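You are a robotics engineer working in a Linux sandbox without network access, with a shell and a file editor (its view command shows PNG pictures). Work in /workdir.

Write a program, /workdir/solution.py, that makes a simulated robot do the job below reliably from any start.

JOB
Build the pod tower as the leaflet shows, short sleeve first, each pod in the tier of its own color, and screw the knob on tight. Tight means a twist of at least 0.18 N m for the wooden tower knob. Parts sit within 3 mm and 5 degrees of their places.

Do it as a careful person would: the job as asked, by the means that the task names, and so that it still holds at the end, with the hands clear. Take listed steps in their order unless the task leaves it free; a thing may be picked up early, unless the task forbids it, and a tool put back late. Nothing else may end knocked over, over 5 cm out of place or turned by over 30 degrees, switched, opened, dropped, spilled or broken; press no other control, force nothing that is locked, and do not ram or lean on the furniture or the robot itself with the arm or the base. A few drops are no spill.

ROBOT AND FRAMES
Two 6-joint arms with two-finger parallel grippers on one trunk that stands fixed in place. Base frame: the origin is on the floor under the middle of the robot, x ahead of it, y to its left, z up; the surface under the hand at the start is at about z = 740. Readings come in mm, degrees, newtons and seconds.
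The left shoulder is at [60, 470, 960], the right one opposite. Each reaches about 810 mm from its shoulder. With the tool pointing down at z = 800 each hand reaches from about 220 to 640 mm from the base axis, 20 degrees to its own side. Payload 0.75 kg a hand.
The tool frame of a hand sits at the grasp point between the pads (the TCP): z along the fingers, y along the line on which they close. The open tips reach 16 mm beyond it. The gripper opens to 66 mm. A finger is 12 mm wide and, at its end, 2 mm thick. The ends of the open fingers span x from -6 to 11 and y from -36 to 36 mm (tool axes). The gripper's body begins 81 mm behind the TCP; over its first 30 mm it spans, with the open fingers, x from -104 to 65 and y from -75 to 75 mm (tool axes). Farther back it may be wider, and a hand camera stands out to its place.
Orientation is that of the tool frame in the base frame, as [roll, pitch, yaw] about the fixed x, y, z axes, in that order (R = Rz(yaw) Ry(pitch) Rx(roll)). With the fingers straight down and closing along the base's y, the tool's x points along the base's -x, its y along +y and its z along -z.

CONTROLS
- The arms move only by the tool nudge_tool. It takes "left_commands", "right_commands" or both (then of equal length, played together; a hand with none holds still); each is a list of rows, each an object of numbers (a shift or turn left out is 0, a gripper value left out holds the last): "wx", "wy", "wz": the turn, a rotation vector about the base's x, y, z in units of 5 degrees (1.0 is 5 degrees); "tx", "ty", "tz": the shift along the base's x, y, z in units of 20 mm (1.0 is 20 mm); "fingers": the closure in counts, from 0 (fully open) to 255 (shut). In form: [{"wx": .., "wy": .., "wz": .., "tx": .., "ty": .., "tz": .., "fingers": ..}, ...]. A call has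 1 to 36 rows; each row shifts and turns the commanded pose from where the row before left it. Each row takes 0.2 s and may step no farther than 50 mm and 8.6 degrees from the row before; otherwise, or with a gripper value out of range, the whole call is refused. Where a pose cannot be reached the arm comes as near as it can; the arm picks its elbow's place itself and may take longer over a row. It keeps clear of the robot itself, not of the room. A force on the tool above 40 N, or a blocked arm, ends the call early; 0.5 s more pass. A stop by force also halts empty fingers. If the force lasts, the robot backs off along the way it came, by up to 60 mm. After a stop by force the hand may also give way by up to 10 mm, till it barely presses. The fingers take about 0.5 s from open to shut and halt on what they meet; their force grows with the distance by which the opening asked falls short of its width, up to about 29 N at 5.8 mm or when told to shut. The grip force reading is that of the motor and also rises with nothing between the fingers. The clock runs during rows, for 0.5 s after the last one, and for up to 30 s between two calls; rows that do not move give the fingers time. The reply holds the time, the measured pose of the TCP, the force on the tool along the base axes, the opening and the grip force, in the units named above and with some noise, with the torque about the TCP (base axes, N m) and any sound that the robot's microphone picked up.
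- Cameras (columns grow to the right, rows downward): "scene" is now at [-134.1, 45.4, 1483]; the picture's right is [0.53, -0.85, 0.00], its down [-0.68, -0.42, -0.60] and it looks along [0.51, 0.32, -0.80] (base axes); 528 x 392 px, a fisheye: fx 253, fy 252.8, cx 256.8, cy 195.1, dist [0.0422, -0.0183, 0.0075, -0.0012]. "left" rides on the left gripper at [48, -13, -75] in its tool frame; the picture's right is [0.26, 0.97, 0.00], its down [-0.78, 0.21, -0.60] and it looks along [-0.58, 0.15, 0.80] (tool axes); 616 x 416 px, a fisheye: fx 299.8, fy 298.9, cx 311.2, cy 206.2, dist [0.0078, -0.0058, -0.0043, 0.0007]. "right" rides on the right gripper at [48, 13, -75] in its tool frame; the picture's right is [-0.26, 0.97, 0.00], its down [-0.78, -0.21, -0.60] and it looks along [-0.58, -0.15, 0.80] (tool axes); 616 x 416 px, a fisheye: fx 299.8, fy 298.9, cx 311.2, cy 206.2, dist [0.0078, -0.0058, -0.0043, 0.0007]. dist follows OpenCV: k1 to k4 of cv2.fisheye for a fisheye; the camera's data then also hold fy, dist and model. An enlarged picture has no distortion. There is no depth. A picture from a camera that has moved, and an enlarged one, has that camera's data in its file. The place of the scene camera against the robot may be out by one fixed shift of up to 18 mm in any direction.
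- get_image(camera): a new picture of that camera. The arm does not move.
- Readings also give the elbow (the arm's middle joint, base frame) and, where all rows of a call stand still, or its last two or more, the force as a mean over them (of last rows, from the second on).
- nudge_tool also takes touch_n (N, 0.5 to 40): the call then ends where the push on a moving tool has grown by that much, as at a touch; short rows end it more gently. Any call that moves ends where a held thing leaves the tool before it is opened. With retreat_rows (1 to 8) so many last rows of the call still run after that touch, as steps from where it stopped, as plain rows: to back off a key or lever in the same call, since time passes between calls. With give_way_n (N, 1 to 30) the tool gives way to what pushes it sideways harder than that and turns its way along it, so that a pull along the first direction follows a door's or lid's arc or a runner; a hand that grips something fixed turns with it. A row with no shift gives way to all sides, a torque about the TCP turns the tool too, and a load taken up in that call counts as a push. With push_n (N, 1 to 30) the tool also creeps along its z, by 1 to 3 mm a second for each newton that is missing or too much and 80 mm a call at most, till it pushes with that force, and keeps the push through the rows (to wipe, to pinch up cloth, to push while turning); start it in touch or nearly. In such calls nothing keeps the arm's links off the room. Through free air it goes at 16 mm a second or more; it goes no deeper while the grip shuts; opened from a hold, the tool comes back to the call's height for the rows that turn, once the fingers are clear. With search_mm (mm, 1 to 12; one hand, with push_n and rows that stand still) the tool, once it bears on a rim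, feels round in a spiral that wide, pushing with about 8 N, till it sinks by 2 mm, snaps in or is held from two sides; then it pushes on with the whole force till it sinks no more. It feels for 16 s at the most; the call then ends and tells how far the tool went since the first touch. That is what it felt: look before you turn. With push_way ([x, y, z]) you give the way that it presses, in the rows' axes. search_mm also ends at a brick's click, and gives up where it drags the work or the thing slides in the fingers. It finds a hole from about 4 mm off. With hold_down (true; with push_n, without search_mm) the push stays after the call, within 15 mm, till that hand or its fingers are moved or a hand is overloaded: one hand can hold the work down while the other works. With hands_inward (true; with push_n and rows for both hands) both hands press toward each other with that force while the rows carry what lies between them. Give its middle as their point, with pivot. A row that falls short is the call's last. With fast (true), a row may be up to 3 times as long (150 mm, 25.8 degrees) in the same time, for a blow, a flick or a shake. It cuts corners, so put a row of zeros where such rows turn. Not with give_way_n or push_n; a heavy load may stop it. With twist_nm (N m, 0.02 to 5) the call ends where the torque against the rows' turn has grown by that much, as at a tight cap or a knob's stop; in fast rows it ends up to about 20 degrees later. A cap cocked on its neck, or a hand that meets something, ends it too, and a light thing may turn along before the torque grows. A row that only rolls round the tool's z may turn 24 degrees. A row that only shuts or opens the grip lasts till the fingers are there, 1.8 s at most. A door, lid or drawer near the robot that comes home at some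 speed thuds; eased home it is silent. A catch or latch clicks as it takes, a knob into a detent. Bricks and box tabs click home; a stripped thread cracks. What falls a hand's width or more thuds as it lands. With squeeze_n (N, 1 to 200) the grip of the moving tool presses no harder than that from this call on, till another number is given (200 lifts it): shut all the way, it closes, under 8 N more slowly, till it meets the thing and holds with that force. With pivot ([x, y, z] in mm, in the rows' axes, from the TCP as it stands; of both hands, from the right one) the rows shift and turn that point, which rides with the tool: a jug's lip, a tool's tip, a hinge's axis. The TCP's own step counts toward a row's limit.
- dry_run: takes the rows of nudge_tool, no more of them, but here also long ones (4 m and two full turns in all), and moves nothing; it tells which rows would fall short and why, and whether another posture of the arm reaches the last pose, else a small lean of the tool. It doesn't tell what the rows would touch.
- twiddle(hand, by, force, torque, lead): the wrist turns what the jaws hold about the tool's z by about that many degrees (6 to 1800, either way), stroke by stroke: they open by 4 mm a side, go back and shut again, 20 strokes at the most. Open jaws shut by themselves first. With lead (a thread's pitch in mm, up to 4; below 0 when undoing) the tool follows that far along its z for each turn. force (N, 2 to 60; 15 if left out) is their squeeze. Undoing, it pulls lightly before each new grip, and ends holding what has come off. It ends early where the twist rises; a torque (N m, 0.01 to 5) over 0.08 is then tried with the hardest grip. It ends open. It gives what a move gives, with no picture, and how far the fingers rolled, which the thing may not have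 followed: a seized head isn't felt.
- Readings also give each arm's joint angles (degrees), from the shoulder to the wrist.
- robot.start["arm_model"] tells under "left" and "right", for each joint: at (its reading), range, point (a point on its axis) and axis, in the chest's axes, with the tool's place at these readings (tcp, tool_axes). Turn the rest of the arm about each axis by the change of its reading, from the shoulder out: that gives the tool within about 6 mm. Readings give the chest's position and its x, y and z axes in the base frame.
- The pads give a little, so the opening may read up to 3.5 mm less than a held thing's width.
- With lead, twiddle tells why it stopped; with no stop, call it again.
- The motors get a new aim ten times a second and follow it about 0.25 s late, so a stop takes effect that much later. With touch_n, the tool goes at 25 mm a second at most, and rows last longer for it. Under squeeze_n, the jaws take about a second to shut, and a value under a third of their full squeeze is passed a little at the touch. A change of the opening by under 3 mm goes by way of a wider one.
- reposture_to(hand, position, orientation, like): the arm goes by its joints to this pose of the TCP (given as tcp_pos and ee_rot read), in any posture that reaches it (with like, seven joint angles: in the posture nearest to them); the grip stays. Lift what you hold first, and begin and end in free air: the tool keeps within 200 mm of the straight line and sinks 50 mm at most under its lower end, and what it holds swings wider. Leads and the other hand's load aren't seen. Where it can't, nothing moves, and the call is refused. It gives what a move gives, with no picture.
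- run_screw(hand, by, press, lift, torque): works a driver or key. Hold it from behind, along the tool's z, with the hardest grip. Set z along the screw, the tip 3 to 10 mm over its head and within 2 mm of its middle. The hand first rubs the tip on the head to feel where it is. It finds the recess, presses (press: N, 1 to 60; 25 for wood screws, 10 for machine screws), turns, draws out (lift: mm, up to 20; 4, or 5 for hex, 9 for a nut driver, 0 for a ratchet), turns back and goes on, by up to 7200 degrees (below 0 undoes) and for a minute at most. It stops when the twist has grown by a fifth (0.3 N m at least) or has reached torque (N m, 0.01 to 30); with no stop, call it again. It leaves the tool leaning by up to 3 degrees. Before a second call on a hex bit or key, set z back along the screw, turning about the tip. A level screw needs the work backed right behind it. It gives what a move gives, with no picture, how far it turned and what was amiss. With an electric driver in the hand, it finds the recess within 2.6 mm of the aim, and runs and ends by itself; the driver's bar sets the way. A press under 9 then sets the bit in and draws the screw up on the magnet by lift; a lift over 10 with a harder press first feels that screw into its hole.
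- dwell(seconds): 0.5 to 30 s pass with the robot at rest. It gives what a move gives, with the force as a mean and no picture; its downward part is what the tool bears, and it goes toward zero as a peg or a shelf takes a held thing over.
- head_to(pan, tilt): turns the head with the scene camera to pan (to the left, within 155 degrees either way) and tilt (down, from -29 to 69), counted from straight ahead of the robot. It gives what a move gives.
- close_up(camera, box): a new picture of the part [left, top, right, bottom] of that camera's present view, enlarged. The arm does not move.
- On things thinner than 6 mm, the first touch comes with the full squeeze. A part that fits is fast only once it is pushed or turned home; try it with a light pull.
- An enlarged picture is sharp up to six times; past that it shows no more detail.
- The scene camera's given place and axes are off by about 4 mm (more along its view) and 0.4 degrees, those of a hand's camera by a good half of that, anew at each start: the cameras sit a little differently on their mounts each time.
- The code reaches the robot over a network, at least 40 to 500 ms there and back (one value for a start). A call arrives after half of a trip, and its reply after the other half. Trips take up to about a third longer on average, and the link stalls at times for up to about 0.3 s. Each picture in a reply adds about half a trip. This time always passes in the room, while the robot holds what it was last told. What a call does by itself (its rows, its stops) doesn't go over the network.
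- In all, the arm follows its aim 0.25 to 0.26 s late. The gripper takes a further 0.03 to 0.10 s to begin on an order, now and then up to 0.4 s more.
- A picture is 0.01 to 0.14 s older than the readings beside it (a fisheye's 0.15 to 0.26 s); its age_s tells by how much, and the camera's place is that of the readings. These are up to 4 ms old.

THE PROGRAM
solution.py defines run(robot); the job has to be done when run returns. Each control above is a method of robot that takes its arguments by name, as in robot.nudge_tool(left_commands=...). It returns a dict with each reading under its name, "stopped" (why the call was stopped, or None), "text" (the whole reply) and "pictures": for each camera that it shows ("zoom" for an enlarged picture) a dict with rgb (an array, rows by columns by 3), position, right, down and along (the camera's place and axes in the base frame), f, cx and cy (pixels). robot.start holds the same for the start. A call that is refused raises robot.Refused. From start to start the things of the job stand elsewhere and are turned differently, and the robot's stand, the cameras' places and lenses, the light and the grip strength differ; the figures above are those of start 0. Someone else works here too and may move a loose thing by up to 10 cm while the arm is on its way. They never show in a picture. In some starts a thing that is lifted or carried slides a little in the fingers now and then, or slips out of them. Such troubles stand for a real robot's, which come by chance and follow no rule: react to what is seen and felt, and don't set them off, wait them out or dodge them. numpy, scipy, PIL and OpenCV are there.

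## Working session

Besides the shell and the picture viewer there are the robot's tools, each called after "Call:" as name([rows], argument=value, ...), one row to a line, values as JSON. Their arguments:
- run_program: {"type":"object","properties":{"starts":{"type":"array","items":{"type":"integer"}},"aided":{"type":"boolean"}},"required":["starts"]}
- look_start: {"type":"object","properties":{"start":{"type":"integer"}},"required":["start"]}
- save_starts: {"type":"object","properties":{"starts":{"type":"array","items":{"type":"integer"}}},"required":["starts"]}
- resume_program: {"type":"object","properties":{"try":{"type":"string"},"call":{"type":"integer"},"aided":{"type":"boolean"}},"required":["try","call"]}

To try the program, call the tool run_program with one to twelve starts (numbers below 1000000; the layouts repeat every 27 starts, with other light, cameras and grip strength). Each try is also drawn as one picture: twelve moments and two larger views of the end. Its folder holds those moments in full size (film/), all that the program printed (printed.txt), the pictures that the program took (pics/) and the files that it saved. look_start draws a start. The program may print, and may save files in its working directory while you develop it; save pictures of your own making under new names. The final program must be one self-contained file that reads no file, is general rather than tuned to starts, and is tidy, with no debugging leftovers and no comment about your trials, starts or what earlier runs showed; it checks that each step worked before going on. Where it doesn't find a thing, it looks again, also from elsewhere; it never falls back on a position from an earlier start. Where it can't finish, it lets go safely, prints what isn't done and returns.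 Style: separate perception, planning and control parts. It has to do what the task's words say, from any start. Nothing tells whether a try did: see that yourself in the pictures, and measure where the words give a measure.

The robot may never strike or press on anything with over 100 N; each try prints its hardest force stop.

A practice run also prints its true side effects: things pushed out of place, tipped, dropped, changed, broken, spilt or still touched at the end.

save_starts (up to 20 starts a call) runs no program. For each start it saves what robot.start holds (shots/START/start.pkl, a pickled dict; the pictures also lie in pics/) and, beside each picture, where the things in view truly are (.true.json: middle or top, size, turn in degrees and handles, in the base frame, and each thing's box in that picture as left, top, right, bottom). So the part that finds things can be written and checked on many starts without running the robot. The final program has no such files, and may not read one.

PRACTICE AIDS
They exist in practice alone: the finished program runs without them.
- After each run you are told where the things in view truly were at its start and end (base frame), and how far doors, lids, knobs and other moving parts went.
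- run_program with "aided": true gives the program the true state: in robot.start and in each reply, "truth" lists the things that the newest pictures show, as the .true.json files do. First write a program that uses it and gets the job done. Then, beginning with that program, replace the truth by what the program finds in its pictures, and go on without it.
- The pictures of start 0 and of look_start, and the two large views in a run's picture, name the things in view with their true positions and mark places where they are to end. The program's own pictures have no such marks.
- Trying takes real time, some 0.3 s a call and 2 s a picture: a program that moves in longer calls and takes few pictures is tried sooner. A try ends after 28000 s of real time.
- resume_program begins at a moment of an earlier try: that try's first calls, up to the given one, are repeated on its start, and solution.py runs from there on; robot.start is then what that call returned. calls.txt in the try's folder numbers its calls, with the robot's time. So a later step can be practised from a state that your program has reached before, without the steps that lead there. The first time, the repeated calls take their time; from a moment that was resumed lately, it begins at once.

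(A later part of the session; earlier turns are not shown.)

```bash
cd /workdir/dev/src; cat 00_head.py 20_parts.py 30_edges.py
```

```text
"""Builds the pod tower: short sleeve, red tier, red pods, long sleeve, green tier,
green pods, ferrule and knob, on the post of the foot.

Lengths are in mm and angles in degrees, in the robot's base frame, unless noted.
"""
import copy
import itertools
from collections import Counter
from contextlib import suppress
from dataclasses import dataclass, replace

import cv2
import numpy as np
from scipy.optimize import least_squares, linear_sum_assignment
from scipy.spatial import ConvexHull
from scipy.spatial.transform import Rotation


# ======================================================================================
# Shapes of the parts and of the gripper
# ======================================================================================


def rounded_square(half, corner, z, count=48):
    """Points round a square with rounded corners."""
    along = np.linspace(-1, 1, count // 4 - 2) * (half - corner)
    arc = np.radians([30, 60])
    side = np.r_[np.stack([np.full_like(along, half), along], 1),
                 half - corner + corner * np.stack([np.cos(arc), np.sin(arc)], 1)]
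    side = np.c_[side, np.full(len(side), float(z))]
    return np.concatenate([side @ rz(a).T for a in (0, 90, 180, 270)])


def lattice(*axes):
    """All points with coordinates from the given lists."""
    return np.array(list(itertools.product(*axes)), float)


class Solid:
    """A convex body, given by its corners."""

    def __init__(self, corners):
        self.corners = np.asarray(corners, float)
        self.planes = np.unique(ConvexHull(self.corners).equations.round(5), axis=0)

    def hides(self, points, eye, margin):
        """Which of the points the body, grown by the margin, hides from the eye."""
        outside = points @ self.planes[:, :3].T + self.planes[:, 3] - margin
        rate = (eye - points) @ self.planes[:, :3].T
        share = -outside / np.where(abs(rate) < 1e-9, 1e-9, rate)
        enter = np.where(rate < 0, share, 0).max(1)
        leave = np.where(rate >= 0, share, 1).min(1)
        return np.maximum(enter, 0) < leave


class Shape:
    """A part's body and the edges that show in pictures; its origin is the middle of its underside.

    The fingers take it at the height pinch, where it is width wide; aim tells how exactly it has to
    meet the stud. A square part looks the same every 90 degrees, a two-way part also upside down.
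    """

    def __init__(self, paint, height, radius, pinch=0.0, width=0.0, aim=0.5, square=False, two_way=False):
        self.paint, self.height, self.radius, self.aim = paint, height, radius, aim
        self.pinch, self.width, self.square, self.two_way = pinch, width, square, two_way
        self.solids, self.cones, self.curves, self.spots = [], [], [], {}

    def loop(self, points):
        self.curves.append((points, unit(np.roll(points, -1, 0) - np.roll(points, 1, 0))))
        return self

    def rim(self, radius, z, centre=(0, 0), count=32):
        return self.loop(ring(radius, z, min(count, int(4 * radius))) + [*centre, 0])

    def cone(self, r0, z0, r1, z1, lower=True, upper=True):
        self.solids.append(Solid(np.r_[ring(r0, z0, 20), ring(r1, z1, 20)]))
        self.cones.append((r0, z0, r1, z1))
        for radius, z, sharp in ((r0, z0, lower), (r1, z1, upper)):
            if sharp:
                self.rim(radius, z)
        return self

    def slab(self, half, corner, z0, z1, count=48):
        self.solids.append(Solid(np.r_[rounded_square(half, corner, z0, 16), rounded_square(half, corner, z1, 16)]))
        return self.loop(rounded_square(half, corner, z0, count)).loop(rounded_square(half, corner, z1, count))

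    def post(self, half, z0, z1):
        self.solids.append(Solid(lattice((-half, half), (-half, half), (z0, z1))))
        for x, y in lattice((-half, half), (-half, half)):
            self.curves.append((np.linspace([x, y, z0 + 2], [x, y, z1 - 2], 16), np.tile(UP, (16, 1))))
        return self

    def showing(self, paint, *points):
        """Names points of the surface that bear the paint."""
        self.spots[paint] = np.concatenate(points)
        return self

    @property
    def corners(self):
        return np.concatenate([solid.corners for solid in self.solids])

    @property
    def cloud(self):
        """Points all through the body."""
        outline, middle = np.concatenate([points[::2] for points, _ in self.curves]), self.height / 2 * UP
        return np.concatenate([outline * [share, share, 1] for share in (1, 0.7, 0.4, 0.1)] + [[middle]])

    def hides(self, points, eye, margin):
        return np.any([solid.hides(points, eye, margin) for solid in self.solids], axis=0)

    def edges(self, eye):
        """Points of the edges and outlines that an eye sees, with their directions."""
        curves = list(self.curves)
        for r0, z0, r1, z1 in self.cones:
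            cosine = (r0 - (r0 - r1) / (z1 - z0) * (eye[2] - z0)) / max(norm(eye[:2]), 1e-6)
            shares = np.linspace(0, 1, min(int(z1 - z0) // 2, 14) + 2)[1:-1, None]
            for sign in (1, -1) if abs(cosine) < 1 else ():
                out = rz(heading(eye) + sign * np.degrees(np.arccos(cosine)))[:, 0]
                low, high = r0 * out + z0 * UP, r1 * out + z1 * UP
                curves.append((low + shares * (high - low), np.tile(unit(high - low), (len(shares), 1))))
        points, tangents = (np.concatenate(column) for column in zip(*curves))
        seen = ~self.hides(points, eye, -0.4)
        return points[seen], tangents[seen]

    def flips(self):
        """The turns, end over end, after which it looks the same."""
        return [Pose(), Pose([0, 0, self.height], ry(180))][:1 + self.two_way]

    def rests(self):
        """The ways in which it can lie on a level, with its middle over the origin; upright first."""
        rests = [Pose()]
        if not self.square:
            outline = np.unique([(side * r, z) for r0, z0, r1, z1 in self.cones
                                 for r, z in ((r0, z0), (r1, z1)) for side in (1, -1)], axis=0)
            hull = ConvexHull(outline)
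            for ends, (out, up, offset) in zip(hull.simplices, hull.equations):
                wide = norm(outline[ends[0]] - outline[ends[1]]) > 6
                if wide and (out > 0.01 or (up > 0.99 and not self.two_way)):
                    axes = ry(90 + np.degrees(np.arctan2(up, out)))
                    rests.append(Pose([-axes[0, 2] * self.height / 2, 0, -offset], axes))
        return rests


HOLES = 34.0 * np.array([[1, 1], [-1, 1], [-1, -1], [1, -1]])
FOOT_PLATE, TIER_PLATE, TIER_HALF, POD_BODY, POST_TOP = 14.0, 5.0, 61.0, 28.0, 169.0


def sleeve_shape(length):
    shape = Shape("steel", length, 10.5, length - 13, 21, aim=1.2, two_way=True)
    shape.cone(10.5, 0.2, 10.5, length - 0.2).rim(6.9, length - 0.4).rim(6.9, 0.4)
    shape.showing("steel", ring(10.5, 6, 10), ring(10.5, length - 6, 10))
    return shape.showing("dark", ring(3, 0, 8), ring(3, length, 8))


def tier_shape(paint):
    shape = Shape(paint, 24, 82, 16.5, 19, aim=0.6, square=True).slab(TIER_HALF, 12, 0, TIER_PLATE, 64)
    shape.slab(9.4, 4, TIER_PLATE, 24, 24).loop(rounded_square(5, 0.5, 24, 20))
    for hole in HOLES:
        shape.rim(20.3, TIER_PLATE, hole, 20)
    bar = lattice(np.linspace(-54, 54, 9), (-6, 6), [TIER_PLATE])
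    return shape.showing(paint, bar, bar @ rz(90))


def pod_shape(paint):
    shape = Shape(paint, 44, 23, 38.5, 46).cone(15.4, 0, 19.7, POD_BODY, upper=False).cone(22.8, POD_BODY, 22.8, 44)
    shape.showing(paint, ring(17, 44, 12), ring(22.8, 36, 10), ring(17.6, 14, 10), ring(9, 0, 6))
    return shape.rim(11.6, 44).showing("pale", ring(8.5, 44, 10))


SHAPES = {
    "foot": Shape("dark", POST_TOP, 87, 75, 9, square=True).slab(61.8, 4, 0.7, FOOT_PLATE - 0.7, 80)
    .post(4.45, FOOT_PLATE, 138).cone(2.85, 143, 2.85, POST_TOP - 0.6, lower=False)
    .showing("dark", rounded_square(52, 4, FOOT_PLATE, 32)),
    "red tier": tier_shape("red"),
    "green tier": tier_shape("green"),
    "red pod": pod_shape("red"),
    "green pod": pod_shape("green"),
    "knob": Shape("wood", 34, 17, 23.5, 34).cone(11, 0, 11, 18, upper=False).cone(17, 18, 17, 29)
    .cone(17, 29, 12, 34, lower=False).showing("wood", ring(8, 34, 10), ring(14.5, 31.5, 10), ring(14, 18, 10)),
    "ferrule": Shape("brass", 12, 14, 6, 28, two_way=True).cone(14, 0, 14, 12).rim(3.6, 11.6).rim(3.6, 0.4)
    .showing("brass", ring(9.5, 12, 12), ring(9.5, 0, 12)),
    "long sleeve": sleeve_shape(54),
    "short sleeve": sleeve_shape(28),
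}


def leaflet_steps():
    """The leaflet's steps: a kind of part, the kind that bears it, and its seats in the bearer's frame."""
    steps, level = [], FOOT_PLATE
    for kind in ("short sleeve", "red tier", "long sleeve", "green tier", "ferrule", "knob"):
        steps.append((kind, "foot", [Pose([0, 0, level])]))
        if kind.endswith("tier"):
            steps.append((kind.replace("tier", "pod"), kind, [Pose([*hole, TIER_PLATE - POD_BODY]) for hole in HOLES]))
        level += SHAPES[kind].height
    return steps


STEPS = leaflet_steps()
ALL_KINDS = ["foot"] + [kind for kind, _, seats in STEPS for _ in seats]


class Part:
    """One thing of the job and where it is thought to be."""

    def __init__(self, kind, pose, shape=None):
        self.kind, self.pose = kind, pose
        self.shape = shape or SHAPES[kind]

    def at(self, pose):
        return Part(self.kind, pose, self.shape)

    def moved(self, motion):
        return self.at(motion @ self.pose)

    @property
    def middle(self):
        return self.pose.to_world([0, 0, self.shape.height / 2])

    @property
    def corners(self):
        return self.pose.to_world(self.shape.corners)

    def hides(self, points, eye, margin):
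        return self.shape.hides(self.pose.to_local(points), self.pose.to_local(eye), margin)


def held_endwise(load):
    """Whether a part, given in a tool's frame, has its two ends against the jaws."""
    return abs(load.pose.R[1, 2]) > 0.7


def held_width(load):
    return load.shape.height if held_endwise(load) else load.shape.width


# Cuts through a finger: where along the tool's z, from and to along its x, from and to out from the opening.
FINGER = np.array([[16, -4, 8, 0.5, 2.5], [-40, -18, 20, 6, 20], [-52, -25, 32, 7.5, 25], [-78, -25, 34, 9, 38]])
PADS = np.array([2.0, 0, 8])  # where in the tool's frame a part is pinched
TIPS = np.array([0.5, 0, 11.5])  # and where, if the reach is short
FINGER_FRONTS = {0: np.array([-5.8, 0, 9]), 180: np.array([9.5, 0, 9])}  # for each roll, where the fingers press


def fingers_at(tool, opening):
    """The two fingers, as a thing that may hide others."""
    shape = Shape("dark", 0, 110)
    for side in (1, -1):
        cuts = [lattice(cut[1:3], side * (opening / 2 + cut[3:]), cut[:1]) for cut in FINGER]
        shape.solids += [Solid(np.concatenate(cuts[:2])), Solid(np.concatenate(cuts[1:]))]
    return Part("fingers", tool, shape)


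def finger_points():
    """Points on the outside of the shut fingers."""
    points = []
    for z in np.arange(16, -79, -5.0):
        x0, x1, inner, outer = (np.interp(-z, -FINGER[:, 0], column) for column in FINGER.T[1:])
        points.append(lattice(np.linspace(x0, x1, int(x1 - x0) // 8 + 2), (-outer, -inner, inner, outer), [z]))
    return np.concatenate(points)


def body_points():
    """Points on the gripper's rail, motor, two cameras and wrist."""
    boxes = (((-24, 30), (-75, 75), (-106, -78)), ((-42, 18), (-20, 20), (-133, -85)),
             ((-114, -42), (-21, 21), (-130, -90)), ((30, 67), (-26, 26), (-110, -72)),
             ((-32, 32), (-32, 32), (-235, -110)))
    points = []
    for box in boxes:
        inside = lattice(*(np.linspace(low, high, (high - low) // 13 + 2) for low, high in box))
        points.append(inside[(inside[..., None] == box).any((1, 2))])
    return np.concatenate(points)


FINGER_POINTS, BODY_POINTS = finger_points(), body_points()

# ======================================================================================
# Perception: laying the parts' shapes over the edges and colours in a picture
# ======================================================================================

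# Range of hue and least saturation of each paint, in the plane of log(red / green), log(blue / green).
PAINTS = {"red": (-22, 25, 0.4), "green": (175, 245, 0.28), "brass": (-105, -64, 0.3), "wood": (-68, -30, 0.2),
          "steel": (80, 175, 0.0)}
GLARE = 245  # polished metal may mirror a lamp, and then shows no colour
WHITE = np.array([0.03, -0.1], np.float32)


def sample(image, pixels):
    """The image's values at an array of pixel positions with two leading axes."""
    pixels = np.clip(pixels, -1e4, 1e4).astype(np.float32)
    return cv2.remap(image, pixels[..., 0], pixels[..., 1], cv2.INTER_LINEAR, borderMode=cv2.BORDER_REPLICATE)


def blurred(image, sigma):
    return cv2.GaussianBlur(image.astype(np.float32), (0, 0), sigma)


def disc(radius):
    return cv2.getStructuringElement(cv2.MORPH_ELLIPSE, (2 * int(radius) + 1,) * 2)


def opened(mask, radius):
    """The mask, as ones and zeros, without its specks and slivers."""
    return cv2.morphologyEx(mask.astype(np.float32), cv2.MORPH_OPEN, disc(radius))


def nudge(frame, step):
    """The motion that shifts and turns by the six values of step, in and about the frame."""
    return frame @ Pose(step[:3], turn(step[3:])) @ frame.inv()


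class Sight:
    """What a camera can see past the things that are in its way."""

    def __init__(self, camera, screens=()):
        self.camera, self.screens = camera, list(screens)

    def behind(self, things):
        """The same sight with more things in the way."""
        sight = copy.copy(self)
        sight.screens = self.screens + list(things)
        return sight

    def covered_by(self, parts, margin=0):
        """Which pixels the parts cover."""
        cover = np.zeros(self.camera.size[::-1], np.uint8)
        for part in parts:
            for solid in part.shape.solids:
                pixels = self.camera.project(part.pose.to_world(solid.corners))
                cv2.fillConvexPoly(cover, cv2.convexHull(np.clip(pixels, -1e4, 1e4).round().astype(np.int32)), 1)
        return cv2.dilate(cover, disc(margin)) > 0

    def unhidden(self, points, part, fellows=()):
        """Which of the part's points are in the picture and not behind a fellow or a screen."""
        camera, eye = self.camera, self.camera.pose.p
        seen = camera.shows(camera.project(points), 3) & (camera.pose.to_local(points)[:, 2] > 15)
        for other in [*fellows, *self.screens]:
            sizes = [np.hypot(p.shape.radius, p.shape.height / 2) / norm(p.middle - eye) for p in (part, other)]
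            apart = np.radians(angle_between(part.middle - eye, other.middle - eye))
            if other is not part and seen.any() and apart < np.arcsin(np.minimum(sizes, 1)).sum():
                seen[seen] = ~other.hides(points[seen], eye, -0.4 if other in fellows else 0.6)
        return seen

    def edges(self, parts):
        """Visible edge points of the parts, their pixels, the normals there and the pixels per mm."""
        camera, eye = self.camera, self.camera.pose.p
        found = []
        for part in parts:
            points, tangents = part.shape.edges(part.pose.to_local(eye))
            points, tangents = part.pose.to_world(points), tangents @ part.pose.R.T
            found.append(np.c_[points, tangents][self.unhidden(points, part, parts)])
        points, tangents = np.split(np.concatenate(found), 2, axis=1)
        pixels = camera.project(points)
        normals = unit(camera.project(points + 0.2 * tangents) - pixels) @ [[0, 1], [-1, 0]]
        across = unit(np.cross(tangents, points - eye))
        scale = abs(((camera.project(points + 0.2 * across) - pixels) * normals).sum(1)) / 0.2
        return points, pixels, normals, scale

    def share_in_sight(self, part):
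        """The share of the part's edges that nothing else hides."""
        points = part.pose.to_world(part.shape.edges(part.pose.to_local(self.camera.pose.p))[0])
        return self.unhidden(points, part).mean()


class View(Sight):
    """A picture, prepared for finding edges and colours."""

    def __init__(self, camera, screens=()):
        super().__init__(camera, screens)
        self.image = blurred(np.log(camera.rgb + np.float32(20)), 0.8)
        smooth = np.log(blurred(camera.rgb, 1.2) + 4)
        self.tint = smooth[..., ::2] - smooth[..., 1:2] - WHITE
        self.light = smooth.mean(2)
        self._maps = {}

    def paint(self, name):
        """Where the picture shows that paint."""
        if name not in self._maps:
            hue, saturation = np.degrees(np.arctan2(self.tint[..., 1], self.tint[..., 0])), norm(self.tint)
            light = self.light - np.percentile(self.light[::4, ::4], 60)
            low, high, least = PAINTS.get(name, (0, 0, 0))
            plain = {"dark": light < -0.35, "pale": (light > -0.35) & (saturation < 0.3),
                     "steel": (light < 0.25) & (saturation < 0.15), "brass": self.camera.rgb[..., 0] > GLARE,
                     "speck": cv2.morphologyEx(light, cv2.MORPH_BLACKHAT, np.ones((25, 25))) > 0.3,
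                     "glint": cv2.morphologyEx(light, cv2.MORPH_TOPHAT, np.ones((25, 25))) > 0.3}
            shows = ((hue - low) % 360 < high - low) & (saturation > least) | plain.get(name, False)
            self._maps[name] = shows.astype(np.float32)
        return self._maps[name]

    def differs(self, earlier):
        """Where the picture has changed since an earlier one of the same camera."""
        return norm(blurred(self.image - earlier.image, 1.5)) > 0.2

    def nearest_edges(self, pixels, normals, reach):
        """Offset along each normal of the likeliest edge within reach pixels, and its clearness, 0 to 1."""
        steps = np.linspace(-1, 1, 25)
        lines = pixels[:, None] + (reach[:, None] * steps)[..., None] * normals[:, None]
        along = (normals @ [[0, 1], [-1, 0]])[:, None]
        rise = sum(sample(self.image, lines + k * along + normals[:, None])
                   - sample(self.image, lines + k * along - normals[:, None]) for k in (-1.5, 0, 1.5)) / 3
        strength = norm(rise)
        peak = (strength[:, 1:-1] >= strength[:, :-2]) & (strength[:, 1:-1] >= strength[:, 2:])
        merit = peak * np.sqrt(strength[:, 1:-1]) * np.exp(-steps[1:-1] ** 2)
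        rows, best = np.arange(len(pixels)), merit.argmax(1) + 1
        low, top, high = (strength[rows, best + k] for k in (-1, 0, 1))
        fine = np.clip(0.5 * (high - low) / (2 * top - low - high + 1e-9), -0.5, 0.5)
        offset = (steps[best] + fine / 12) * reach
        agreement, grain = self._grain((pixels + offset[:, None] * normals)[None], normals, 1.0)
        aligned = np.clip(4 * agreement[0] / (grain[0] + 1e-6) - 2, 0, 1)
        return offset, peak.any(1) * aligned * np.clip((top - 0.02) / 0.06, 0, 1)

    def _grain(self, pixels, normals, blur):
        """How strongly the picture is edged across each normal, and in whatever direction."""
        blur = 1.4 ** max(round(np.log(blur) / np.log(1.4)), -2)
        if blur not in self._maps:
            gx, gy = (cv2.Sobel(self.image, -1, 1 - k, k) / 4 for k in (0, 1))
            tensor = np.stack([(gx * gx - gy * gy).sum(2), 2 * (gx * gy).sum(2)], -1)
            self._maps[blur] = blurred(tensor / np.sqrt(norm(tensor) + 1e-6)[..., None], blur) * (1 + blur / 2)
        doubled = np.stack([normals[..., 0] ** 2 - normals[..., 1] ** 2, 2 * normals[..., 0] * normals[..., 1]], -1)
        tensor = sample(self._maps[blur], pixels)
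        return np.maximum((tensor * doubled).sum(-1), 0), norm(tensor)

    def painted(self, part, shifts=np.zeros((1, 3))):
        """The share of the part's paints that shows where it should, after each of the shifts.

        The ends of a lying part may be in deep shade, so only its main paint counts.
        """
        share, eye = np.ones(len(shifts)), self.camera.pose.p
        for paint in [part.shape.paint] if 30 < part.pose.lean < 150 else part.shape.spots:
            points = part.pose.to_world(part.shape.spots[paint])
            points = points[self.unhidden(points, part) & ~part.hides(points + 3 * unit(eye - points), eye, 0.5)]
            if len(points) > 3:
                share *= sample(self.paint(paint), self.camera.project(points + shifts[:, None])).mean(1)
        return share

    def merits(self, parts, shifts, blur):
        """How well the parts match the picture after each of the shifts; blur is in mm."""
        points, _, normals, scale = self.edges(parts)
        if len(points) < 20:
            return np.zeros(len(shifts))
        edged = (self._grain(self.camera.project(points + some[:, None]), normals, blur * np.median(scale))[0]
                 for some in np.array_split(shifts, len(shifts) // 200 + 1))
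        sums = np.concatenate([(values / (values + 0.12)).sum(1) for values in edged])
        return sums / (len(points) + 10) * (0.4 + 0.6 * self.painted(parts[-1], shifts))


def best_motion(views, parts, turns, shifts, blur):
    """The one of the turns, followed by one of the shifts, that matches the parts best with the pictures."""
    merits = np.array([sum(view.merits([part.moved(motion) for part in parts], shifts, blur) for view in views)
                       for motion in turns])
    row, column = np.unravel_index(merits.argmax(), merits.shape)
    return turns[row].shifted(shifts[column])


def fit(views, parts, frame, spread, reaches=(3.0, 2.0, 1.2, 0.8)):
    """The motion, of about that spread in the frame, that lays the parts on the pictures' edges.

    Also gives the share of the visible edge points that were found.
    """
    step, spread = np.zeros(6), np.asarray(spread, float)
    for reach in reaches:
        motion, rows = nudge(frame, step), []
        probes = [nudge(frame, step + 0.01 * e) @ motion.inv() for e in np.eye(6)]
        for view in views:
            points, pixels, normals, scale = view.edges([part.moved(motion) for part in parts])
            if len(points):
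                offset, clear = view.nearest_edges(pixels, normals, reach * scale + 1.5)
                slopes = [((view.camera.project(p.to_world(points)) - pixels) * normals).sum(1) / 0.01 for p in probes]
                rows.append(np.c_[np.stack([offset, *slopes], 1) / (0.15 * scale + 0.3)[:, None], clear])
        if sum(map(len, rows)) < 12:
            return Pose(), 0.0
        rows, change = np.concatenate(rows), np.zeros(6)
        offset, slopes, clear = rows[:, 0], rows[:, 1:7], rows[:, 7]
        for width in (3 * reach, 2 * reach, 1.5 * reach, 1.5 * reach):
            weight = clear / (1 + ((offset - slopes @ change) / width) ** 2) ** 2 / 2.5 ** 2
            change = np.linalg.solve(slopes.T @ (slopes * weight[:, None]) + np.diag(spread ** -2),
                                     slopes.T @ (weight * offset) - step / spread ** 2)
        step = step + change
    return nudge(frame, step), float(np.mean(clear * (abs(offset - slopes @ change) < 2.5)))
```

```bash
cd /workdir/dev/src; cat 50_plan.py; cat /tmp/t24.py; cat ../dl.py
```

```text
# ======================================================================================
# Planning: room, grips, routes and places
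# ======================================================================================

JOINT_LOW = np.array([-170, -100, 28, -130, 9, -170])
JOINT_HIGH = np.array([170, 69.7, 150, 130, 120, 170])
JOINT_COMFORT = np.array([20, 20, 30, 40, 28, 20])
STAND = np.array([140.0, 795.0])  # x and z of the front edge of the robot's own stand
# Points of the wrist, motor, camera and rail in the tool's frame, and how near each may come to that edge.
BULGES = np.array([[0, 0, -200, 95], [-114, 0, -110, 62], [67, 0, -90, 65], [0, 75, -92, 82], [0, -75, -92, 82]])
LIFT = 45.0  # how far a part is lifted straight up
HOVER = 17.0  # how far over the post's tip a part waits
STAND_OFFS = (40.0, 16.0)  # how far from a tier's side the fingers wait to look, and to press
STROKE = 160.0  # the tool rolls this far to either side when it screws

# For each sort of seat: tilts of the tool, whether the grips are makeshift, and from what cost on they are tried.
USUAL_GRIPS = [(range(-170, 181, 10), False, 0.0), (range(-175, 180, 10), False, 2.5)]
GRIP_STYLES = {"post": USUAL_GRIPS, "tier": USUAL_GRIPS, "thread": [(range(1), False, 0.0)],
               "table": USUAL_GRIPS + [(range(-175, 181, 5), True, np.inf)]}


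class Room:
    """Tells how near the gripper comes to the things on the table."""

    def __init__(self, world):
        heights = world.clutter
        for part in world.parts:
            for solid in part.shape.solids:
                corners = part.pose.to_world(solid.corners)
                top = np.round(corners[:, 2].max() - TABLE)
                if part.shape.square and part.pose.lean > 1:
                    slope = (corners[solid.corners[:, 2].argmax()] - level_points(CELL)) @ part.pose.R[:, 2]
                    top = np.minimum(top, 2 * np.ceil(slope / part.pose.R[2, 2] / 2))
                heights = np.maximum(heights, footprint(corners) * top)
        self.levels = np.unique(np.maximum(heights, 1))
        self.distances = np.stack([distance_to(heights >= level) for level in self.levels], -1)

    def gap(self, points):
        above = np.maximum(points[:, 2:] - TABLE - self.levels, 0)
        return np.sqrt((look_up(self.distances, points) ** 2 + above ** 2).min())

    def perches(self, camera, pixel, shape):
        """Places on a camera's line of sight, not hidden from it, near which such a part might rest on something."""
        places, reach, apart = [], max(shape.height, shape.radius) / 2 + 5, max(20, shape.radius / 3)
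        for point in camera.on_level(np.tile(pixel, (40, 1)), TABLE + np.linspace(205, 10, 40)):
            if min(self.gap(point[None]), point[2] - TABLE) < reach and (not places or norm(point - places[-1]) > apart):
                places.append(point)
            if not any(self.gap(near[None]) for near in point + ring(9, count=4)):
                break
        return np.array(places)

    def gaps(self, tool, opening):
        """The room round the fingers and round the gripper's body."""
        fingers = tool.to_world(FINGER_POINTS + np.sign(FINGER_POINTS) * [0, opening / 2, 0])
        body = tool.to_world(BODY_POINTS)
        return self.gap(fingers) * (fingers[:, 2].min() > TABLE + 1.5), min(self.gap(body), body[:, 2].min() - TABLE)

    def crowding(self, tools, opening):
        """The cost of passing through these poses; infinite where one of them doesn't fit."""
        worst = 0.0
        for tool in tools:
            fingers, body = self.gaps(tool, opening)
            if fingers < 2 or body < 8:
                return np.inf
            worst = max(worst, 1.5 * max(0, 1 - fingers / 9) ** 2 + 2 * max(0, 1 - body / 30) ** 2)
        return worst

    def leeway(self, tool, opening, load=None):
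        """The least room round the gripper and round a part that it holds."""
        room = min(*self.gaps(tool, opening), tool.p[2] - TABLE)
        if load is None:
            return room
        points = load.moved(tool).pose.to_world(load.shape.cloud)
        return min(room, self.gap(points), points[:, 2].min() - TABLE)


def posture_cost(q):
    """How awkward joint angles are; infinite out of reach or beyond their limits."""
    margin = np.minimum(q - JOINT_LOW, JOINT_HIGH - q)
    cost = (np.maximum(0, 1 - margin / JOINT_COMFORT) ** 2).sum(-1) + 0.3 * (q[..., 3] / 90) ** 2
    return np.where((margin >= 0).all(-1), cost, np.inf)


def first(plans):
    return next(filter(None, plans), None)


def cheapest(bounds, further_cost, limit=np.inf):
    """The index with the least sum of its bound and its further cost, and that sum."""
    best = None
    for index in np.argsort(bounds):
        if bounds[index] >= limit - 0.05:
            break
        cost = bounds[index] + further_cost(index)
        if cost < limit:
            best, limit = index, cost
    return best, np.inf if best is None else limit


def usable(part, tools, makeshift):
    """Those poses of the tool on a part that point down with level jaws, raised clear of what the part rests on."""
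    tips = tools.p[:, 2] + (tools.R[:, 2] @ lattice(FINGER[0, 1:3], [0], FINGER[0, :1]).T).min(1)
    floor = max(part.corners[:, 2].min() + 3 + part.shape.square * (TIER_PLATE + 1),
                TABLE + makeshift * (TIER_PLATE + 2.5))
    tools = tools.shifted(np.maximum(floor - tips, 0)[:, None] * UP)
    return tools[(abs(tools.R[:, 2, 1]) < (0.4 if makeshift else 0.13)) & (tools.R[:, 2, 2] < -0.45)]


def side_grips(part, tilt, makeshift=False):
    """Poses of the tool that take the part by its sides, tilted so against its axis.

    Makeshift grips get to more places: they use the very tips, may be aslant, and take a square hub by its edges.
    """
    shape = part.shape
    azimuths = np.arange(0, 360, 10 if makeshift else 90 if shape.square else 15)
    axes = np.array([tool_axes(a, tilt) for a in azimuths if not shape.square or abs(wrap(a, 90)) <= 30])
    grips = Pose([0, 0, shape.pinch + 3 * makeshift] - axes @ (TIPS if makeshift else PADS), axes)
    return usable(part, part.pose @ grips, makeshift)


def end_grips(part):
    """Poses of the tool that take a lying part by its two ends."""
    axes = np.array([tool_axes(azimuth, 90, roll) for azimuth in range(0, 360, 6) for roll in (-90, 90)])
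    return usable(part, part.pose @ Pose([0, 0, part.shape.height / 2] - axes @ PADS, axes), True)


def backed_off(tool):
    """The pose from which the hand looks at a part and then moves in on it."""
    back = np.maximum(45, (TABLE + 72 - tool.p[..., 2]) / -tool.R[..., 2, 2])
    return tool.shifted(-back[..., None] * tool.R[..., 2])


def wide_open(width):
    return min(width + 18, FULL_OPENING)


def just_open(width):
    return width + 10


@dataclass
class Seat:
    """A place for a part, the height over it from which it is lowered, and from how high it may slide home."""

    pose: Pose
    entry: float
    slide: float
    on: str
    bearer: Part = None


def tower_seats(world):
    """The seats of the leaflet's next step."""
    kind, poses = world.open_seats()
    if kind.endswith("pod"):
        tier = next(part for part in world.tower if part.kind == kind.replace("pod", "tier"))
        return [Seat(pose, POD_BODY + 22, 14, "tier", tier) for pose in poses]
    to_tip = world.tip[2] - poses[0].p[2]
    if kind == "knob":
        return [Seat(poses[0], to_tip + HOVER, 0, "thread", world.foot)]
    return [Seat(poses[0], to_tip + HOVER, min(55, to_tip - 10), "post", world.foot)]


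@dataclass
class Placing:
    """How a held part is seated: its pose there, and the height over that at which it is let go."""

    cost: float
    hand: str
    seat: Seat
    goal: Pose
    release: float


@dataclass
class Transfer:
    """How a part is taken to a seat; the grip is the tool's pose in the part's frame."""

    cost: float
    part: Part
    grip: Pose
    placing: Placing


class Planner:
    """Chooses hands, grips and routes in a given world. With some whim, it leaves the beaten track."""

    def __init__(self, world, models, whim=0):
        self.world, self.models, self.room = world, models, Room(world)
        self.whim, self.dice = min(0.4 * whim, 1.2), np.random.default_rng(whim)
        self._grips = {}

    def given(self, world):
        return Planner(world, self.models)

    def strain(self, hand, tools):
        """How awkward the poses are for the arm; infinite where it can't take them."""
        bulges = tools.p[..., None, :] + BULGES[:, :3] @ np.swapaxes(tools.R, -1, -2)
        spare = (norm(np.maximum(bulges[..., ::2] - STAND, 0)) - BULGES[:, 3]).min(-1)
        cramped = np.where(spare > 0, np.maximum(1 - spare / 40, 0) ** 2, np.inf)
        return posture_cost(self.models[hand].joints(tools)) + cramped

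    def approach_strain(self, hand, tools):
        return (self.strain(hand, tools) + self.strain(hand, backed_off(tools))) / 2

    def approach_crowding(self, part, tool):
        way = [tool.toward(backed_off(tool), share) for share in (0, 0.3, 0.6, 1)]
        return self.room.crowding(way, wide_open(held_width(part.moved(tool.inv()))))

    def release_height(self, width, tool, seat):
        """The lowest height over the seat at which the fingers can let go, and the cost of getting there."""
        best = (np.inf, None)
        for height in (0, 3, 6, 10, 14, 18, 25, 32, 40, 47, 54):
            fall = 1.4 * height / max(seat.slide, 1)
            if height <= seat.slide and fall < best[0]:
                cost = self.room.crowding([tool.shifted(height * UP)], just_open(width)) + fall
                best = min(best, (cost, height), key=lambda option: option[0])
        if best[1] is None:
            return best
        way = [tool.shifted(h * UP) for h in np.linspace(seat.entry, best[1], 4, endpoint=False)]
        return best[0] + 0.3 * self.room.crowding(way, width), best[1]

    def release_for(self, hand, load, placing):
        """The height at which to let go of the load as it now lies in the fingers; None if that can't be done."""
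        tool = placing.goal @ load.pose.inv()
        height = self.release_height(held_width(load), tool, placing.seat)[1]
        if height is None or any(np.isinf(self.strain(hand, tool.shifted(h * UP))) for h in (height, placing.seat.entry)):
            return None
        return height

    def placing(self, hand, load, seats, limit=np.inf):
        """The best way to seat a held part, or None."""
        options = [(seat, seat.pose @ Pose(R=rz(spin)) @ flip) for seat in seats for flip in load.shape.flips()
                   for spin in range(0, 360, 90 if load.shape.square else 15)]
        tools = Pose.stack([goal for _, goal in options]) @ load.pose.inv()
        bounds = sum(self.strain(hand, tools.shifted(height * UP)) for height in (seats[0].slide / 2, seats[0].entry)) / 2
        bounds[(abs(tools.R[:, 2, 1]) > 0.3) | (tools.R[:, 2, 2] > -0.4)] = np.inf
        if seats[0].on == "thread":
            bounds += np.nan_to_num(abs(self.models[hand].joints(tools)[:, 5] - STROKE * SIDE[hand])) / 60
        releases = {}

        def further_cost(index):
            cost, releases[index] = self.release_height(held_width(load), tools[index], options[index][0])
            return cost

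        index, cost = cheapest(bounds + self.whim * self.dice.random(len(bounds)), further_cost, limit)
        return None if index is None else Placing(cost, hand, *options[index], releases[index])

    def grips(self, part, tilts, makeshift):
        """For each hand and way of gripping: the least costs of its grips, the hand, the part and the tool's poses."""
        if (part, tilts, makeshift) not in self._grips:
            ways = [(0.5 * (tilt < 0), side_grips(part.at(part.pose @ flip), tilt, makeshift))
                    for tilt in tilts for flip in part.shape.flips() if abs(tilt) <= 90 or not part.shape.two_way]
            if makeshift and not part.shape.square:
                ways.append((0.5, end_grips(part)))
            groups = self._grips[part, tilts, makeshift] = []
            for (cost, tools), hand in itertools.product((way for way in ways if len(way[1].p)), HANDS):
                bounds = self.approach_strain(hand, tools) + 0.3 * self.strain(hand, tools.shifted(LIFT * UP))
                bounds += cost + 1.5 * (tools.R[:, 2, 2] + 1) + self.whim * self.dice.random(len(bounds))
                groups.append((bounds, hand, part, tools))
        return self._grips[part, tilts, makeshift]

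    def transfer(self, parts, seats, enough=0.0):
        """The best way to take one of the parts to one of the seats, or the first good enough; else None."""
        best, limit = None, np.inf
        for tilts, makeshift, wanted_above in GRIP_STYLES[seats[0].on]:
            groups = [group for part in parts if limit >= wanted_above for group in self.grips(part, tilts, makeshift)]
            for bounds, hand, part, tools in sorted(groups, key=lambda group: group[0].min()):
                index, cost = cheapest(bounds, lambda i: self.approach_crowding(part, tools[i]), limit)
                if index is not None:
                    grip = part.pose.inv() @ tools[index]
                    placing = self.placing(hand, part.at(grip.inv()), seats, limit - cost)
                    if placing:
                        limit = cost + placing.cost
                        best = Transfer(limit, part, grip, placing)
                if limit < enough:
                    return best
        return best

    def squaring(self, tier):
        """The hand, tool pose and way in with which both open fingers press a tier in line with the foot; or None."""
        options = []
        for side, tilt, (roll, front) in itertools.product(range(0, 360, 90), range(15, 66, 5), FINGER_FRONTS.items()):
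            azimuth = self.world.foot.pose.yaw + side
            axes, inward = tool_axes(azimuth, tilt, roll), rz(azimuth)[:, 0]
            tool = Pose(tier.pose.p - TIER_HALF * inward - axes @ front, axes)
            options += [(hand, tool, inward) for hand in HANDS if self.room.gaps(tool, FULL_OPENING)[1] > 15]
        ways = [Pose.stack([tool.shifted(-back * inward) for back in STAND_OFFS]) for _, tool, inward in options]
        bounds = [self.strain(hand, way).mean() + abs(way.R[0, 2, 2] + 0.8) for (hand, _, _), way in zip(options, ways)]
        index, _ = cheapest(bounds + self.dice.random(len(bounds)) * self.whim,
                            lambda i: self.room.crowding(ways[i], FULL_OPENING))
        return None if index is None else options[index]

    def peeks(self, hand, hover, load, lens):
        """Two poses near the hover from which the hand's camera sees the stud past its load, from different sides."""
        tip, mount, width = self.world.tip, self.models[hand].mount, load.shape.width
        stud = np.concatenate([ring(5, z, 6) for z in (0, -6, -12)]) + tip
        tools = Pose.stack([hover.shifted(shift) for rise in (12, -28) for out in (35, 60, 90, 120) for shift in ring(out, rise, 12)])
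        sight = Sight(lens.at(mount), [fingers_at(Pose(), width), load])
        costs = self.strain(hand, tools) / 4 + norm(tools.p - hover.p) / 100
        for index in range(len(costs)):
            points, foot = tools[index].to_local(stud), self.world.foot.moved(tools[index].inv())
            costs[index] += 4 * np.mean(~sight.unhidden(points, foot) | ~lens.shows(sight.camera.project(points), 30))
        ways, poses = unit((tools @ mount).p - tip), []
        for _ in range(2):
            index, _ = cheapest(costs, lambda i: 0 if self.room.leeway(tools[i], width, load) > 15 else np.inf, 3.5)
            if index is not None:
                poses.append(tools[index])
                costs += 3.5 * np.maximum(0, 1 - norm(ways - ways[index]) / 0.55)
        return poses

    def route(self, hand, start, end, opening, load=None, margin=25):
        """Joint angles to pass through, no higher up than it takes to keep clear of everything."""
        model = self.models[hand]
        ends = [model.tool(q) for q in (start, end)]
        at_ends = [self.room.leeway(tool, opening, load) for tool in ends]

        def shortfall(corners):
            worst = 0.0
            for a, b in zip(corners, corners[1:]):
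                for share in np.linspace(0, 1, int(abs(b - a)[:5].max() / 2.5 + abs(b - a)[5] / 12) + 2)[1:]:
                    tool = model.tool(a + share * (b - a))
                    need = min(margin, *(room - 3 + 0.3 * norm(tool.p - e.p) for room, e in zip(at_ends, ends)))
                    worst = max(worst, need - self.room.leeway(tool, opening, load))
            return worst

        routes = []
        for level in TABLE + np.array([0, 110, 150, 190, 230, 270, 320]):
            corners = [start, raised(hand, start, level), raised(hand, end, level), end]
            routes.append((shortfall(corners), corners[1:]))
            if routes[-1][0] <= 0:
                break
        return min(routes, key=lambda option: option[0])[1]


def raised(hand, q, level):
    """The joint angles that lift the tool to a level, drawing it in as far as its reach demands."""
    _, wrist, tool = arm_points(hand, q)
    rise, out = level - tool.p[2], (wrist - SHOULDER[hand]) * [1, 1, 0]
    if rise <= 0:
        return q
    reach = np.sqrt(max(585 ** 2 - (wrist[2] + rise - SHOULDER[hand][2]) ** 2, 0))
    higher = inverse(hand, tool.shifted(rise * UP - unit(out) * max(0, norm(out) - reach)))
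    return higher if abs(higher - q)[3:].max() < 60 and higher[4] < JOINT_HIGH[4] else np.r_[higher[:3], q[3:]]


def lookouts(planner, hand, lens, points, bearings):
    """Easy postures with the arm at those bearings, the camera's places, and which of the points it shows from each."""
    model, options = planner.models[hand], []
    for bearing, out, height, tilt, twist, roll in lattice(bearings, (340, 450, 560), (120, 200, 290), (0, 20, 40),
                                                           (-35, 0, 35), (-130, -60, 0, 60, 130)):
        place = SHOULDER[hand] * [1, 1, 0] + out * rz(bearing)[:, 0] + (TABLE + height) * UP
        tool = Pose(place, tool_axes(bearing + twist, tilt, roll))
        if place[0] > 250 and planner.strain(hand, tool) < 0.6:
            camera = lens.at(tool @ model.mount)
            pixels = camera.project(points)
            plain = (pixels[:, 1] < 0.55 * camera.size[1]) | (abs(pixels[:, 0] - camera.centre[0]) < 0.13 * camera.size[0])
            seen = camera.shows(pixels, 45) & plain & (norm(points - camera.pose.p) < HAND_SIGHT)
            options.append((model.joints(tool), camera.pose.p, seen))
    return (np.array(column) for column in zip(*options))


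def varied_lookouts(planner, hand, lens, lids):
    """Postures, each unlike those before it, from which the hand's camera sees many of the lids."""
    postures, _, seen = lookouts(planner, hand, lens, lids, heading(lids.mean(0) - SHOULDER[hand]) + np.array([-25, 0, 25]))
    scaled, counts = postures / [15, 12, 18, 22, 18, 70], seen.sum(1)
    novelty = np.where(counts >= 3, 3.0, 0.0)
    while novelty.max() > 0:
        index = (novelty * np.sqrt(counts)).argmax()
        novelty[index] = 0
        if planner.room.leeway(planner.models[hand].tool(postures[index]), FULL_OPENING) > 50:
            novelty = np.minimum(np.where(novelty == 3.0, 9.0, novelty), norm(scaled - scaled[index]))
            yield postures[index]


def searching_lookouts(planner, lenses, points, odds):
    """Hands and postures, each showing most of the points, weighted by their odds, that those before it left out."""
    options = [(hand, *option) for hand in HANDS
               for option in zip(*lookouts(planner, hand, lenses[hand], points, -SIDE[hand] * np.arange(-10, 80, 20)))]
    eyes = np.array([eye for _, _, eye, _ in options])
    worth = np.array([seen * (eye - points)[:, 2] / np.maximum(norm(points - eye), 240) ** 3 for _, _, eye, seen in options])
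    if planner.world.tower:
        tower = Solid(np.concatenate([part.corners for part in planner.world.tower]))
        beside = ~tower.hides(points, points + UP / 100, 3)
        for row, (_, _, eye, seen) in zip(worth, options):
            row[seen & beside] *= ~tower.hides(points[seen & beside], eye, -3)
    while (worth @ odds).max() > 0:
        index = (worth @ odds).argmax()
        hand, q, _, _ = options[index]
        if planner.room.leeway(planner.models[hand].tool(q), FULL_OPENING) > 35:
            odds = np.where(worth[index] > 0, 0.15 * odds, odds)
            worth *= np.minimum(0.2 + norm(eyes - eyes[index]) / 170, 1)[:, None]
            yield hand, q
        worth[index] = 0
exec(open('/workdir/dev/dl.py').read())
ims=[]
for n in (505,524):
    (v,tool,load),r,truth=ld('runs/037_start133/load_%04d.pkl'%n)
    ims.append(over(v,[([load.moved(tool)],(255,255,0)),([r[0].moved(tool)],(255,0,255))],2,110))
    print([t for t in truth if 'ferrule' in t['name']], tool.p, tool.lean)
fs=sorted(glob.glob('runs/037_start133/pics/*_zoom.png'),key=lambda f:int(os.path.basename(f).split('_')[0]))
fs=[f for f in fs if json.load(open(f[:-4]+'.json'))['position'][2]<1400][-6:]
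for f in fs[:2]+fs[3:5]: ims.append(label(cv2.resize(pic(f)['rgb'],(440,440)),os.path.basename(f)))
sheet([cv2.resize(i,(440,440)) for i in ims],3,440)
for m in pickle.load(open('runs/037_start133/moves.pkl','rb')):
    if 498<=m[0]<=507: print(m[0],forward('left',m[2]).p,forward('left',m[6]).p,m[6].round(),len(m[3]),m[10],m[11])
exec(open('/workdir/dev/lib.py').read())
exec(open('/workdir/dev/dbg.py').read().split("RESUME=None")[0])
def ld(f): return unplain(pickle.load(open(f,'rb')))
def over(view,sets,k=2,crop=None):
    im=cv2.resize(np.clip((view.camera.rgb/255.)**0.7*255,0,255).astype(np.uint8),None,fx=k,fy=k,interpolation=cv2.INTER_CUBIC)
    allp=[]
    for parts,col in sets:
        px=view.edges(parts)[1]; allp.append(px)
        for u in px: cv2.circle(im,tuple((((u+0.5)*k-0.5)*16).astype(int).tolist()),18,col,-1,cv2.LINE_AA,4)
    if crop:
        px=np.concatenate(allp)*k; c=(px.min(0)+px.max(0))/2; h=int(np.ptp(px,axis=0).max()/2+crop)
        im=cv2.getRectSubPix(im,(2*h,2*h),tuple(c.tolist()))
    return im
def sheet(ims,ncol,w,out='/tmp/o.png'):
    ims=[cv2.resize(i,(w,int(w*i.shape[0]/i.shape[1])),interpolation=cv2.INTER_AREA) for i in ims]; h=max(i.shape[0] for i in ims)
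    S=np.zeros((h*((len(ims)+ncol-1)//ncol),w*ncol,3),np.uint8)
    for n,i in enumerate(ims): S[n//ncol*h:n//ncol*h+i.shape[0],n%ncol*w:n%ncol*w+w]=i
    cv2.imwrite(out,S[...,::-1])
def label(im,t):
    s=im.shape[1]/400; cv2.putText(im,t,(5,int(18*s)),0,0.55*s,(255,255,0),max(1,int(s)),cv2.LINE_AA); return im
import json,gzip,os
def pic(f):
    d=json.load(open(f[:-4]+'.json')); d['rgb']=cv2.imread(f)[...,::-1].copy(); return d
def state(run,n):
    st=unplain(pickle.loads(gzip.open('/workdir/runs/%s/state_%04d.pkl.gz'%(run,n)).read()))
    st['world']=World(np.unpackbits(st['table'])[:np.prod(st['shape'])].reshape(st['shape'])>0,st['clutter'].astype(np.float32)*20,st.get('strangers',st['clutter']>0),[Part(*p) for p in st['tower']],[Part(*p) for p in st['loose']])
    ms={}
    for h in HANDS: ms[h]=ArmModel(h); ms[h].__dict__.update(st['models'][h])
    st['models']=ms
    return st
def states(run): return sorted(int(f[-11:-7]) for f in glob.glob('/workdir/runs/%s/state_*'%run))
def scene_at(run,n):
    """the mosaic of the survey that ended with state n"""
    fs=sorted(glob.glob('/workdir/runs/%s/pics/*_zoom.png'%run),key=lambda f:int(os.path.basename(f).split('_')[0]))
    fs=[f for f in fs if json.load(open(f[:-4]+'.json'))['position'][2]>1400]
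    k=states(run).index(n)+1; whole=sorted(glob.glob('/workdir/runs/%s/pics/*_scene.png'%run))[1]
    c=state(run,n)['corr']; cams=[Camera(pic(f)) for f in [whole]+fs[3*k:3*k+3]]
    return View(mosaic([t.at(c@t.told) for t in cams]))
def plot_world(w,out='/tmp/o.png',marks=()):
    im=np.where(w.table[...,None],np.uint8([110,130,150]),np.uint8([40,40,40])); im=np.where((w.clutter>0)[...,None],np.uint8([200,200,200]),im)
    col={'red':(200,40,40),'green':(40,160,60),'dark':(0,0,0),'steel':(220,220,255),'brass':(240,200,0),'wood':(150,90,30)}
    for p in w.parts: im[footprint(p.corners)]=col[p.shape.paint]
    im=cv2.resize(im,None,fx=2,fy=2,interpolation=cv2.INTER_NEAREST)
    for m,c in marks: cv2.circle(im,tuple((cell_of(m)*2).astype(int).tolist()),3,c,-1)
    if out: cv2.imwrite(out,im[...,::-1])
    return im
def scene_at(run,n):
    st=state(run,n)
    if 'scene' in st: return View(st['scene'])
    calls=[int(l.split()[0]) for l in open('/workdir/runs/%s/calls.txt'%run) if 'close_up' in l or 'get_image' in l]
    fs=sorted(glob.glob('/workdir/runs/%s/pics/*.png'%run),key=lambda f:int(os.path.basename(f).split('_')[0]))[3:]
    fs=[f for c,f in zip(calls,fs) if c<=n and json.load(open(f[:-4]+'.json'))['position'][2]>1400]
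    cams=[Camera(pic(f)) for f in fs[:1]+fs[-3:]]
    return View(mosaic([t.at(st['corr']@t.told) for t in cams]))
def scat(x,y,c,name,w=460):
    im=np.full((w,w,3),255,np.uint8); lo=np.array([x.min(),y.min()]); hi=np.array([x.max(),y.max()])
    f=lambda a,b:(int(40+(a-lo[0])/(hi[0]-lo[0])*(w-50)),int(w-25-(b-lo[1])/(hi[1]-lo[1])*(w-45)))
    for t in np.linspace(0,1,6):
        v=lo+t*(hi-lo); p=f(*v); cv2.line(im,(p[0],0),(p[0],w),(230,230,230)); cv2.line(im,(0,p[1]),(w,p[1]),(230,230,230))
        cv2.putText(im,'%.0f'%v[0],(p[0]-20,w-5),0,0.4,(0,0,0)); cv2.putText(im,'%.0f'%v[1],(0,p[1]+4),0,0.4,(0,0,0))
    for k in np.argsort(c): cv2.circle(im,f(x[k],y[k]),2 if c[k] else 1,(255,0,0) if c[k] else (150,150,150),-1)
    cv2.putText(im,name,(60,14),0,0.5,(0,0,255)); return im
def mosaics(run):
    """all survey mosaics of a plain run, uncorrected"""
    fs=sorted(glob.glob('/workdir/runs/%s/pics/*.png'%run),key=lambda f:int(os.path.basename(f).split('_')[0]))[3:]
    fs=[f for f in fs if json.load(open(f[:-4]+'.json'))['position'][2]>1400]
    for k in range(1,len(fs)-2,3): yield os.path.basename(fs[k]),lambda k=k:View(mosaic([Camera(pic(f)) for f in fs[:1]+fs[k:k+3]]))
def replay_setup(run):
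    fs=sorted(glob.glob('/workdir/runs/%s/pics/*.png'%run),key=lambda f:int(os.path.basename(f).split('_')[0]))[5:]
    cams=[(os.path.basename(f).split('_')[1][:-4],Camera(pic(f))) for f in fs]
    whole=cams[0][1]; v=View(mosaic([c for _,c in cams[:4]])); w=first_world(v); pods=[p for p in w.loose if p.kind.endswith('pod')]
    cal=Calibration(v.camera,pods); region=distance_to(np.any([footprint(p.corners) for p in pods],axis=0))<70; models={h:ArmModel(h) for h in HANDS}; shots=[]; k=4
    while cams[k][0]!='zoom':
        h,c=cams[k]; k+=1; c=models[h].locate(c); view=View(c,[fingers_at(models[h].tool(models[h].readings(c)),66)])
        if cal.add(h,c,find_parts(view,[p.kind for p in pods],region,spread=(8,8,8,2,2,5))): shots.append((h,c))
        models=cal.unpack(cal.values)[0]
    corr=cal.unpack(cal.values)[1]; zs=[c for n,c in cams[k:] if c.pose.p[2]>1400]
    ms=[(lambda i=i:View(mosaic([t.at(corr@t.told) for t in [whole]+zs[i:i+3]]))) for i in range(0,len(zs)-2,3)]
    return models,corr,ms,[models[h].locate(c) for h,c in shots],cams[k:]
```

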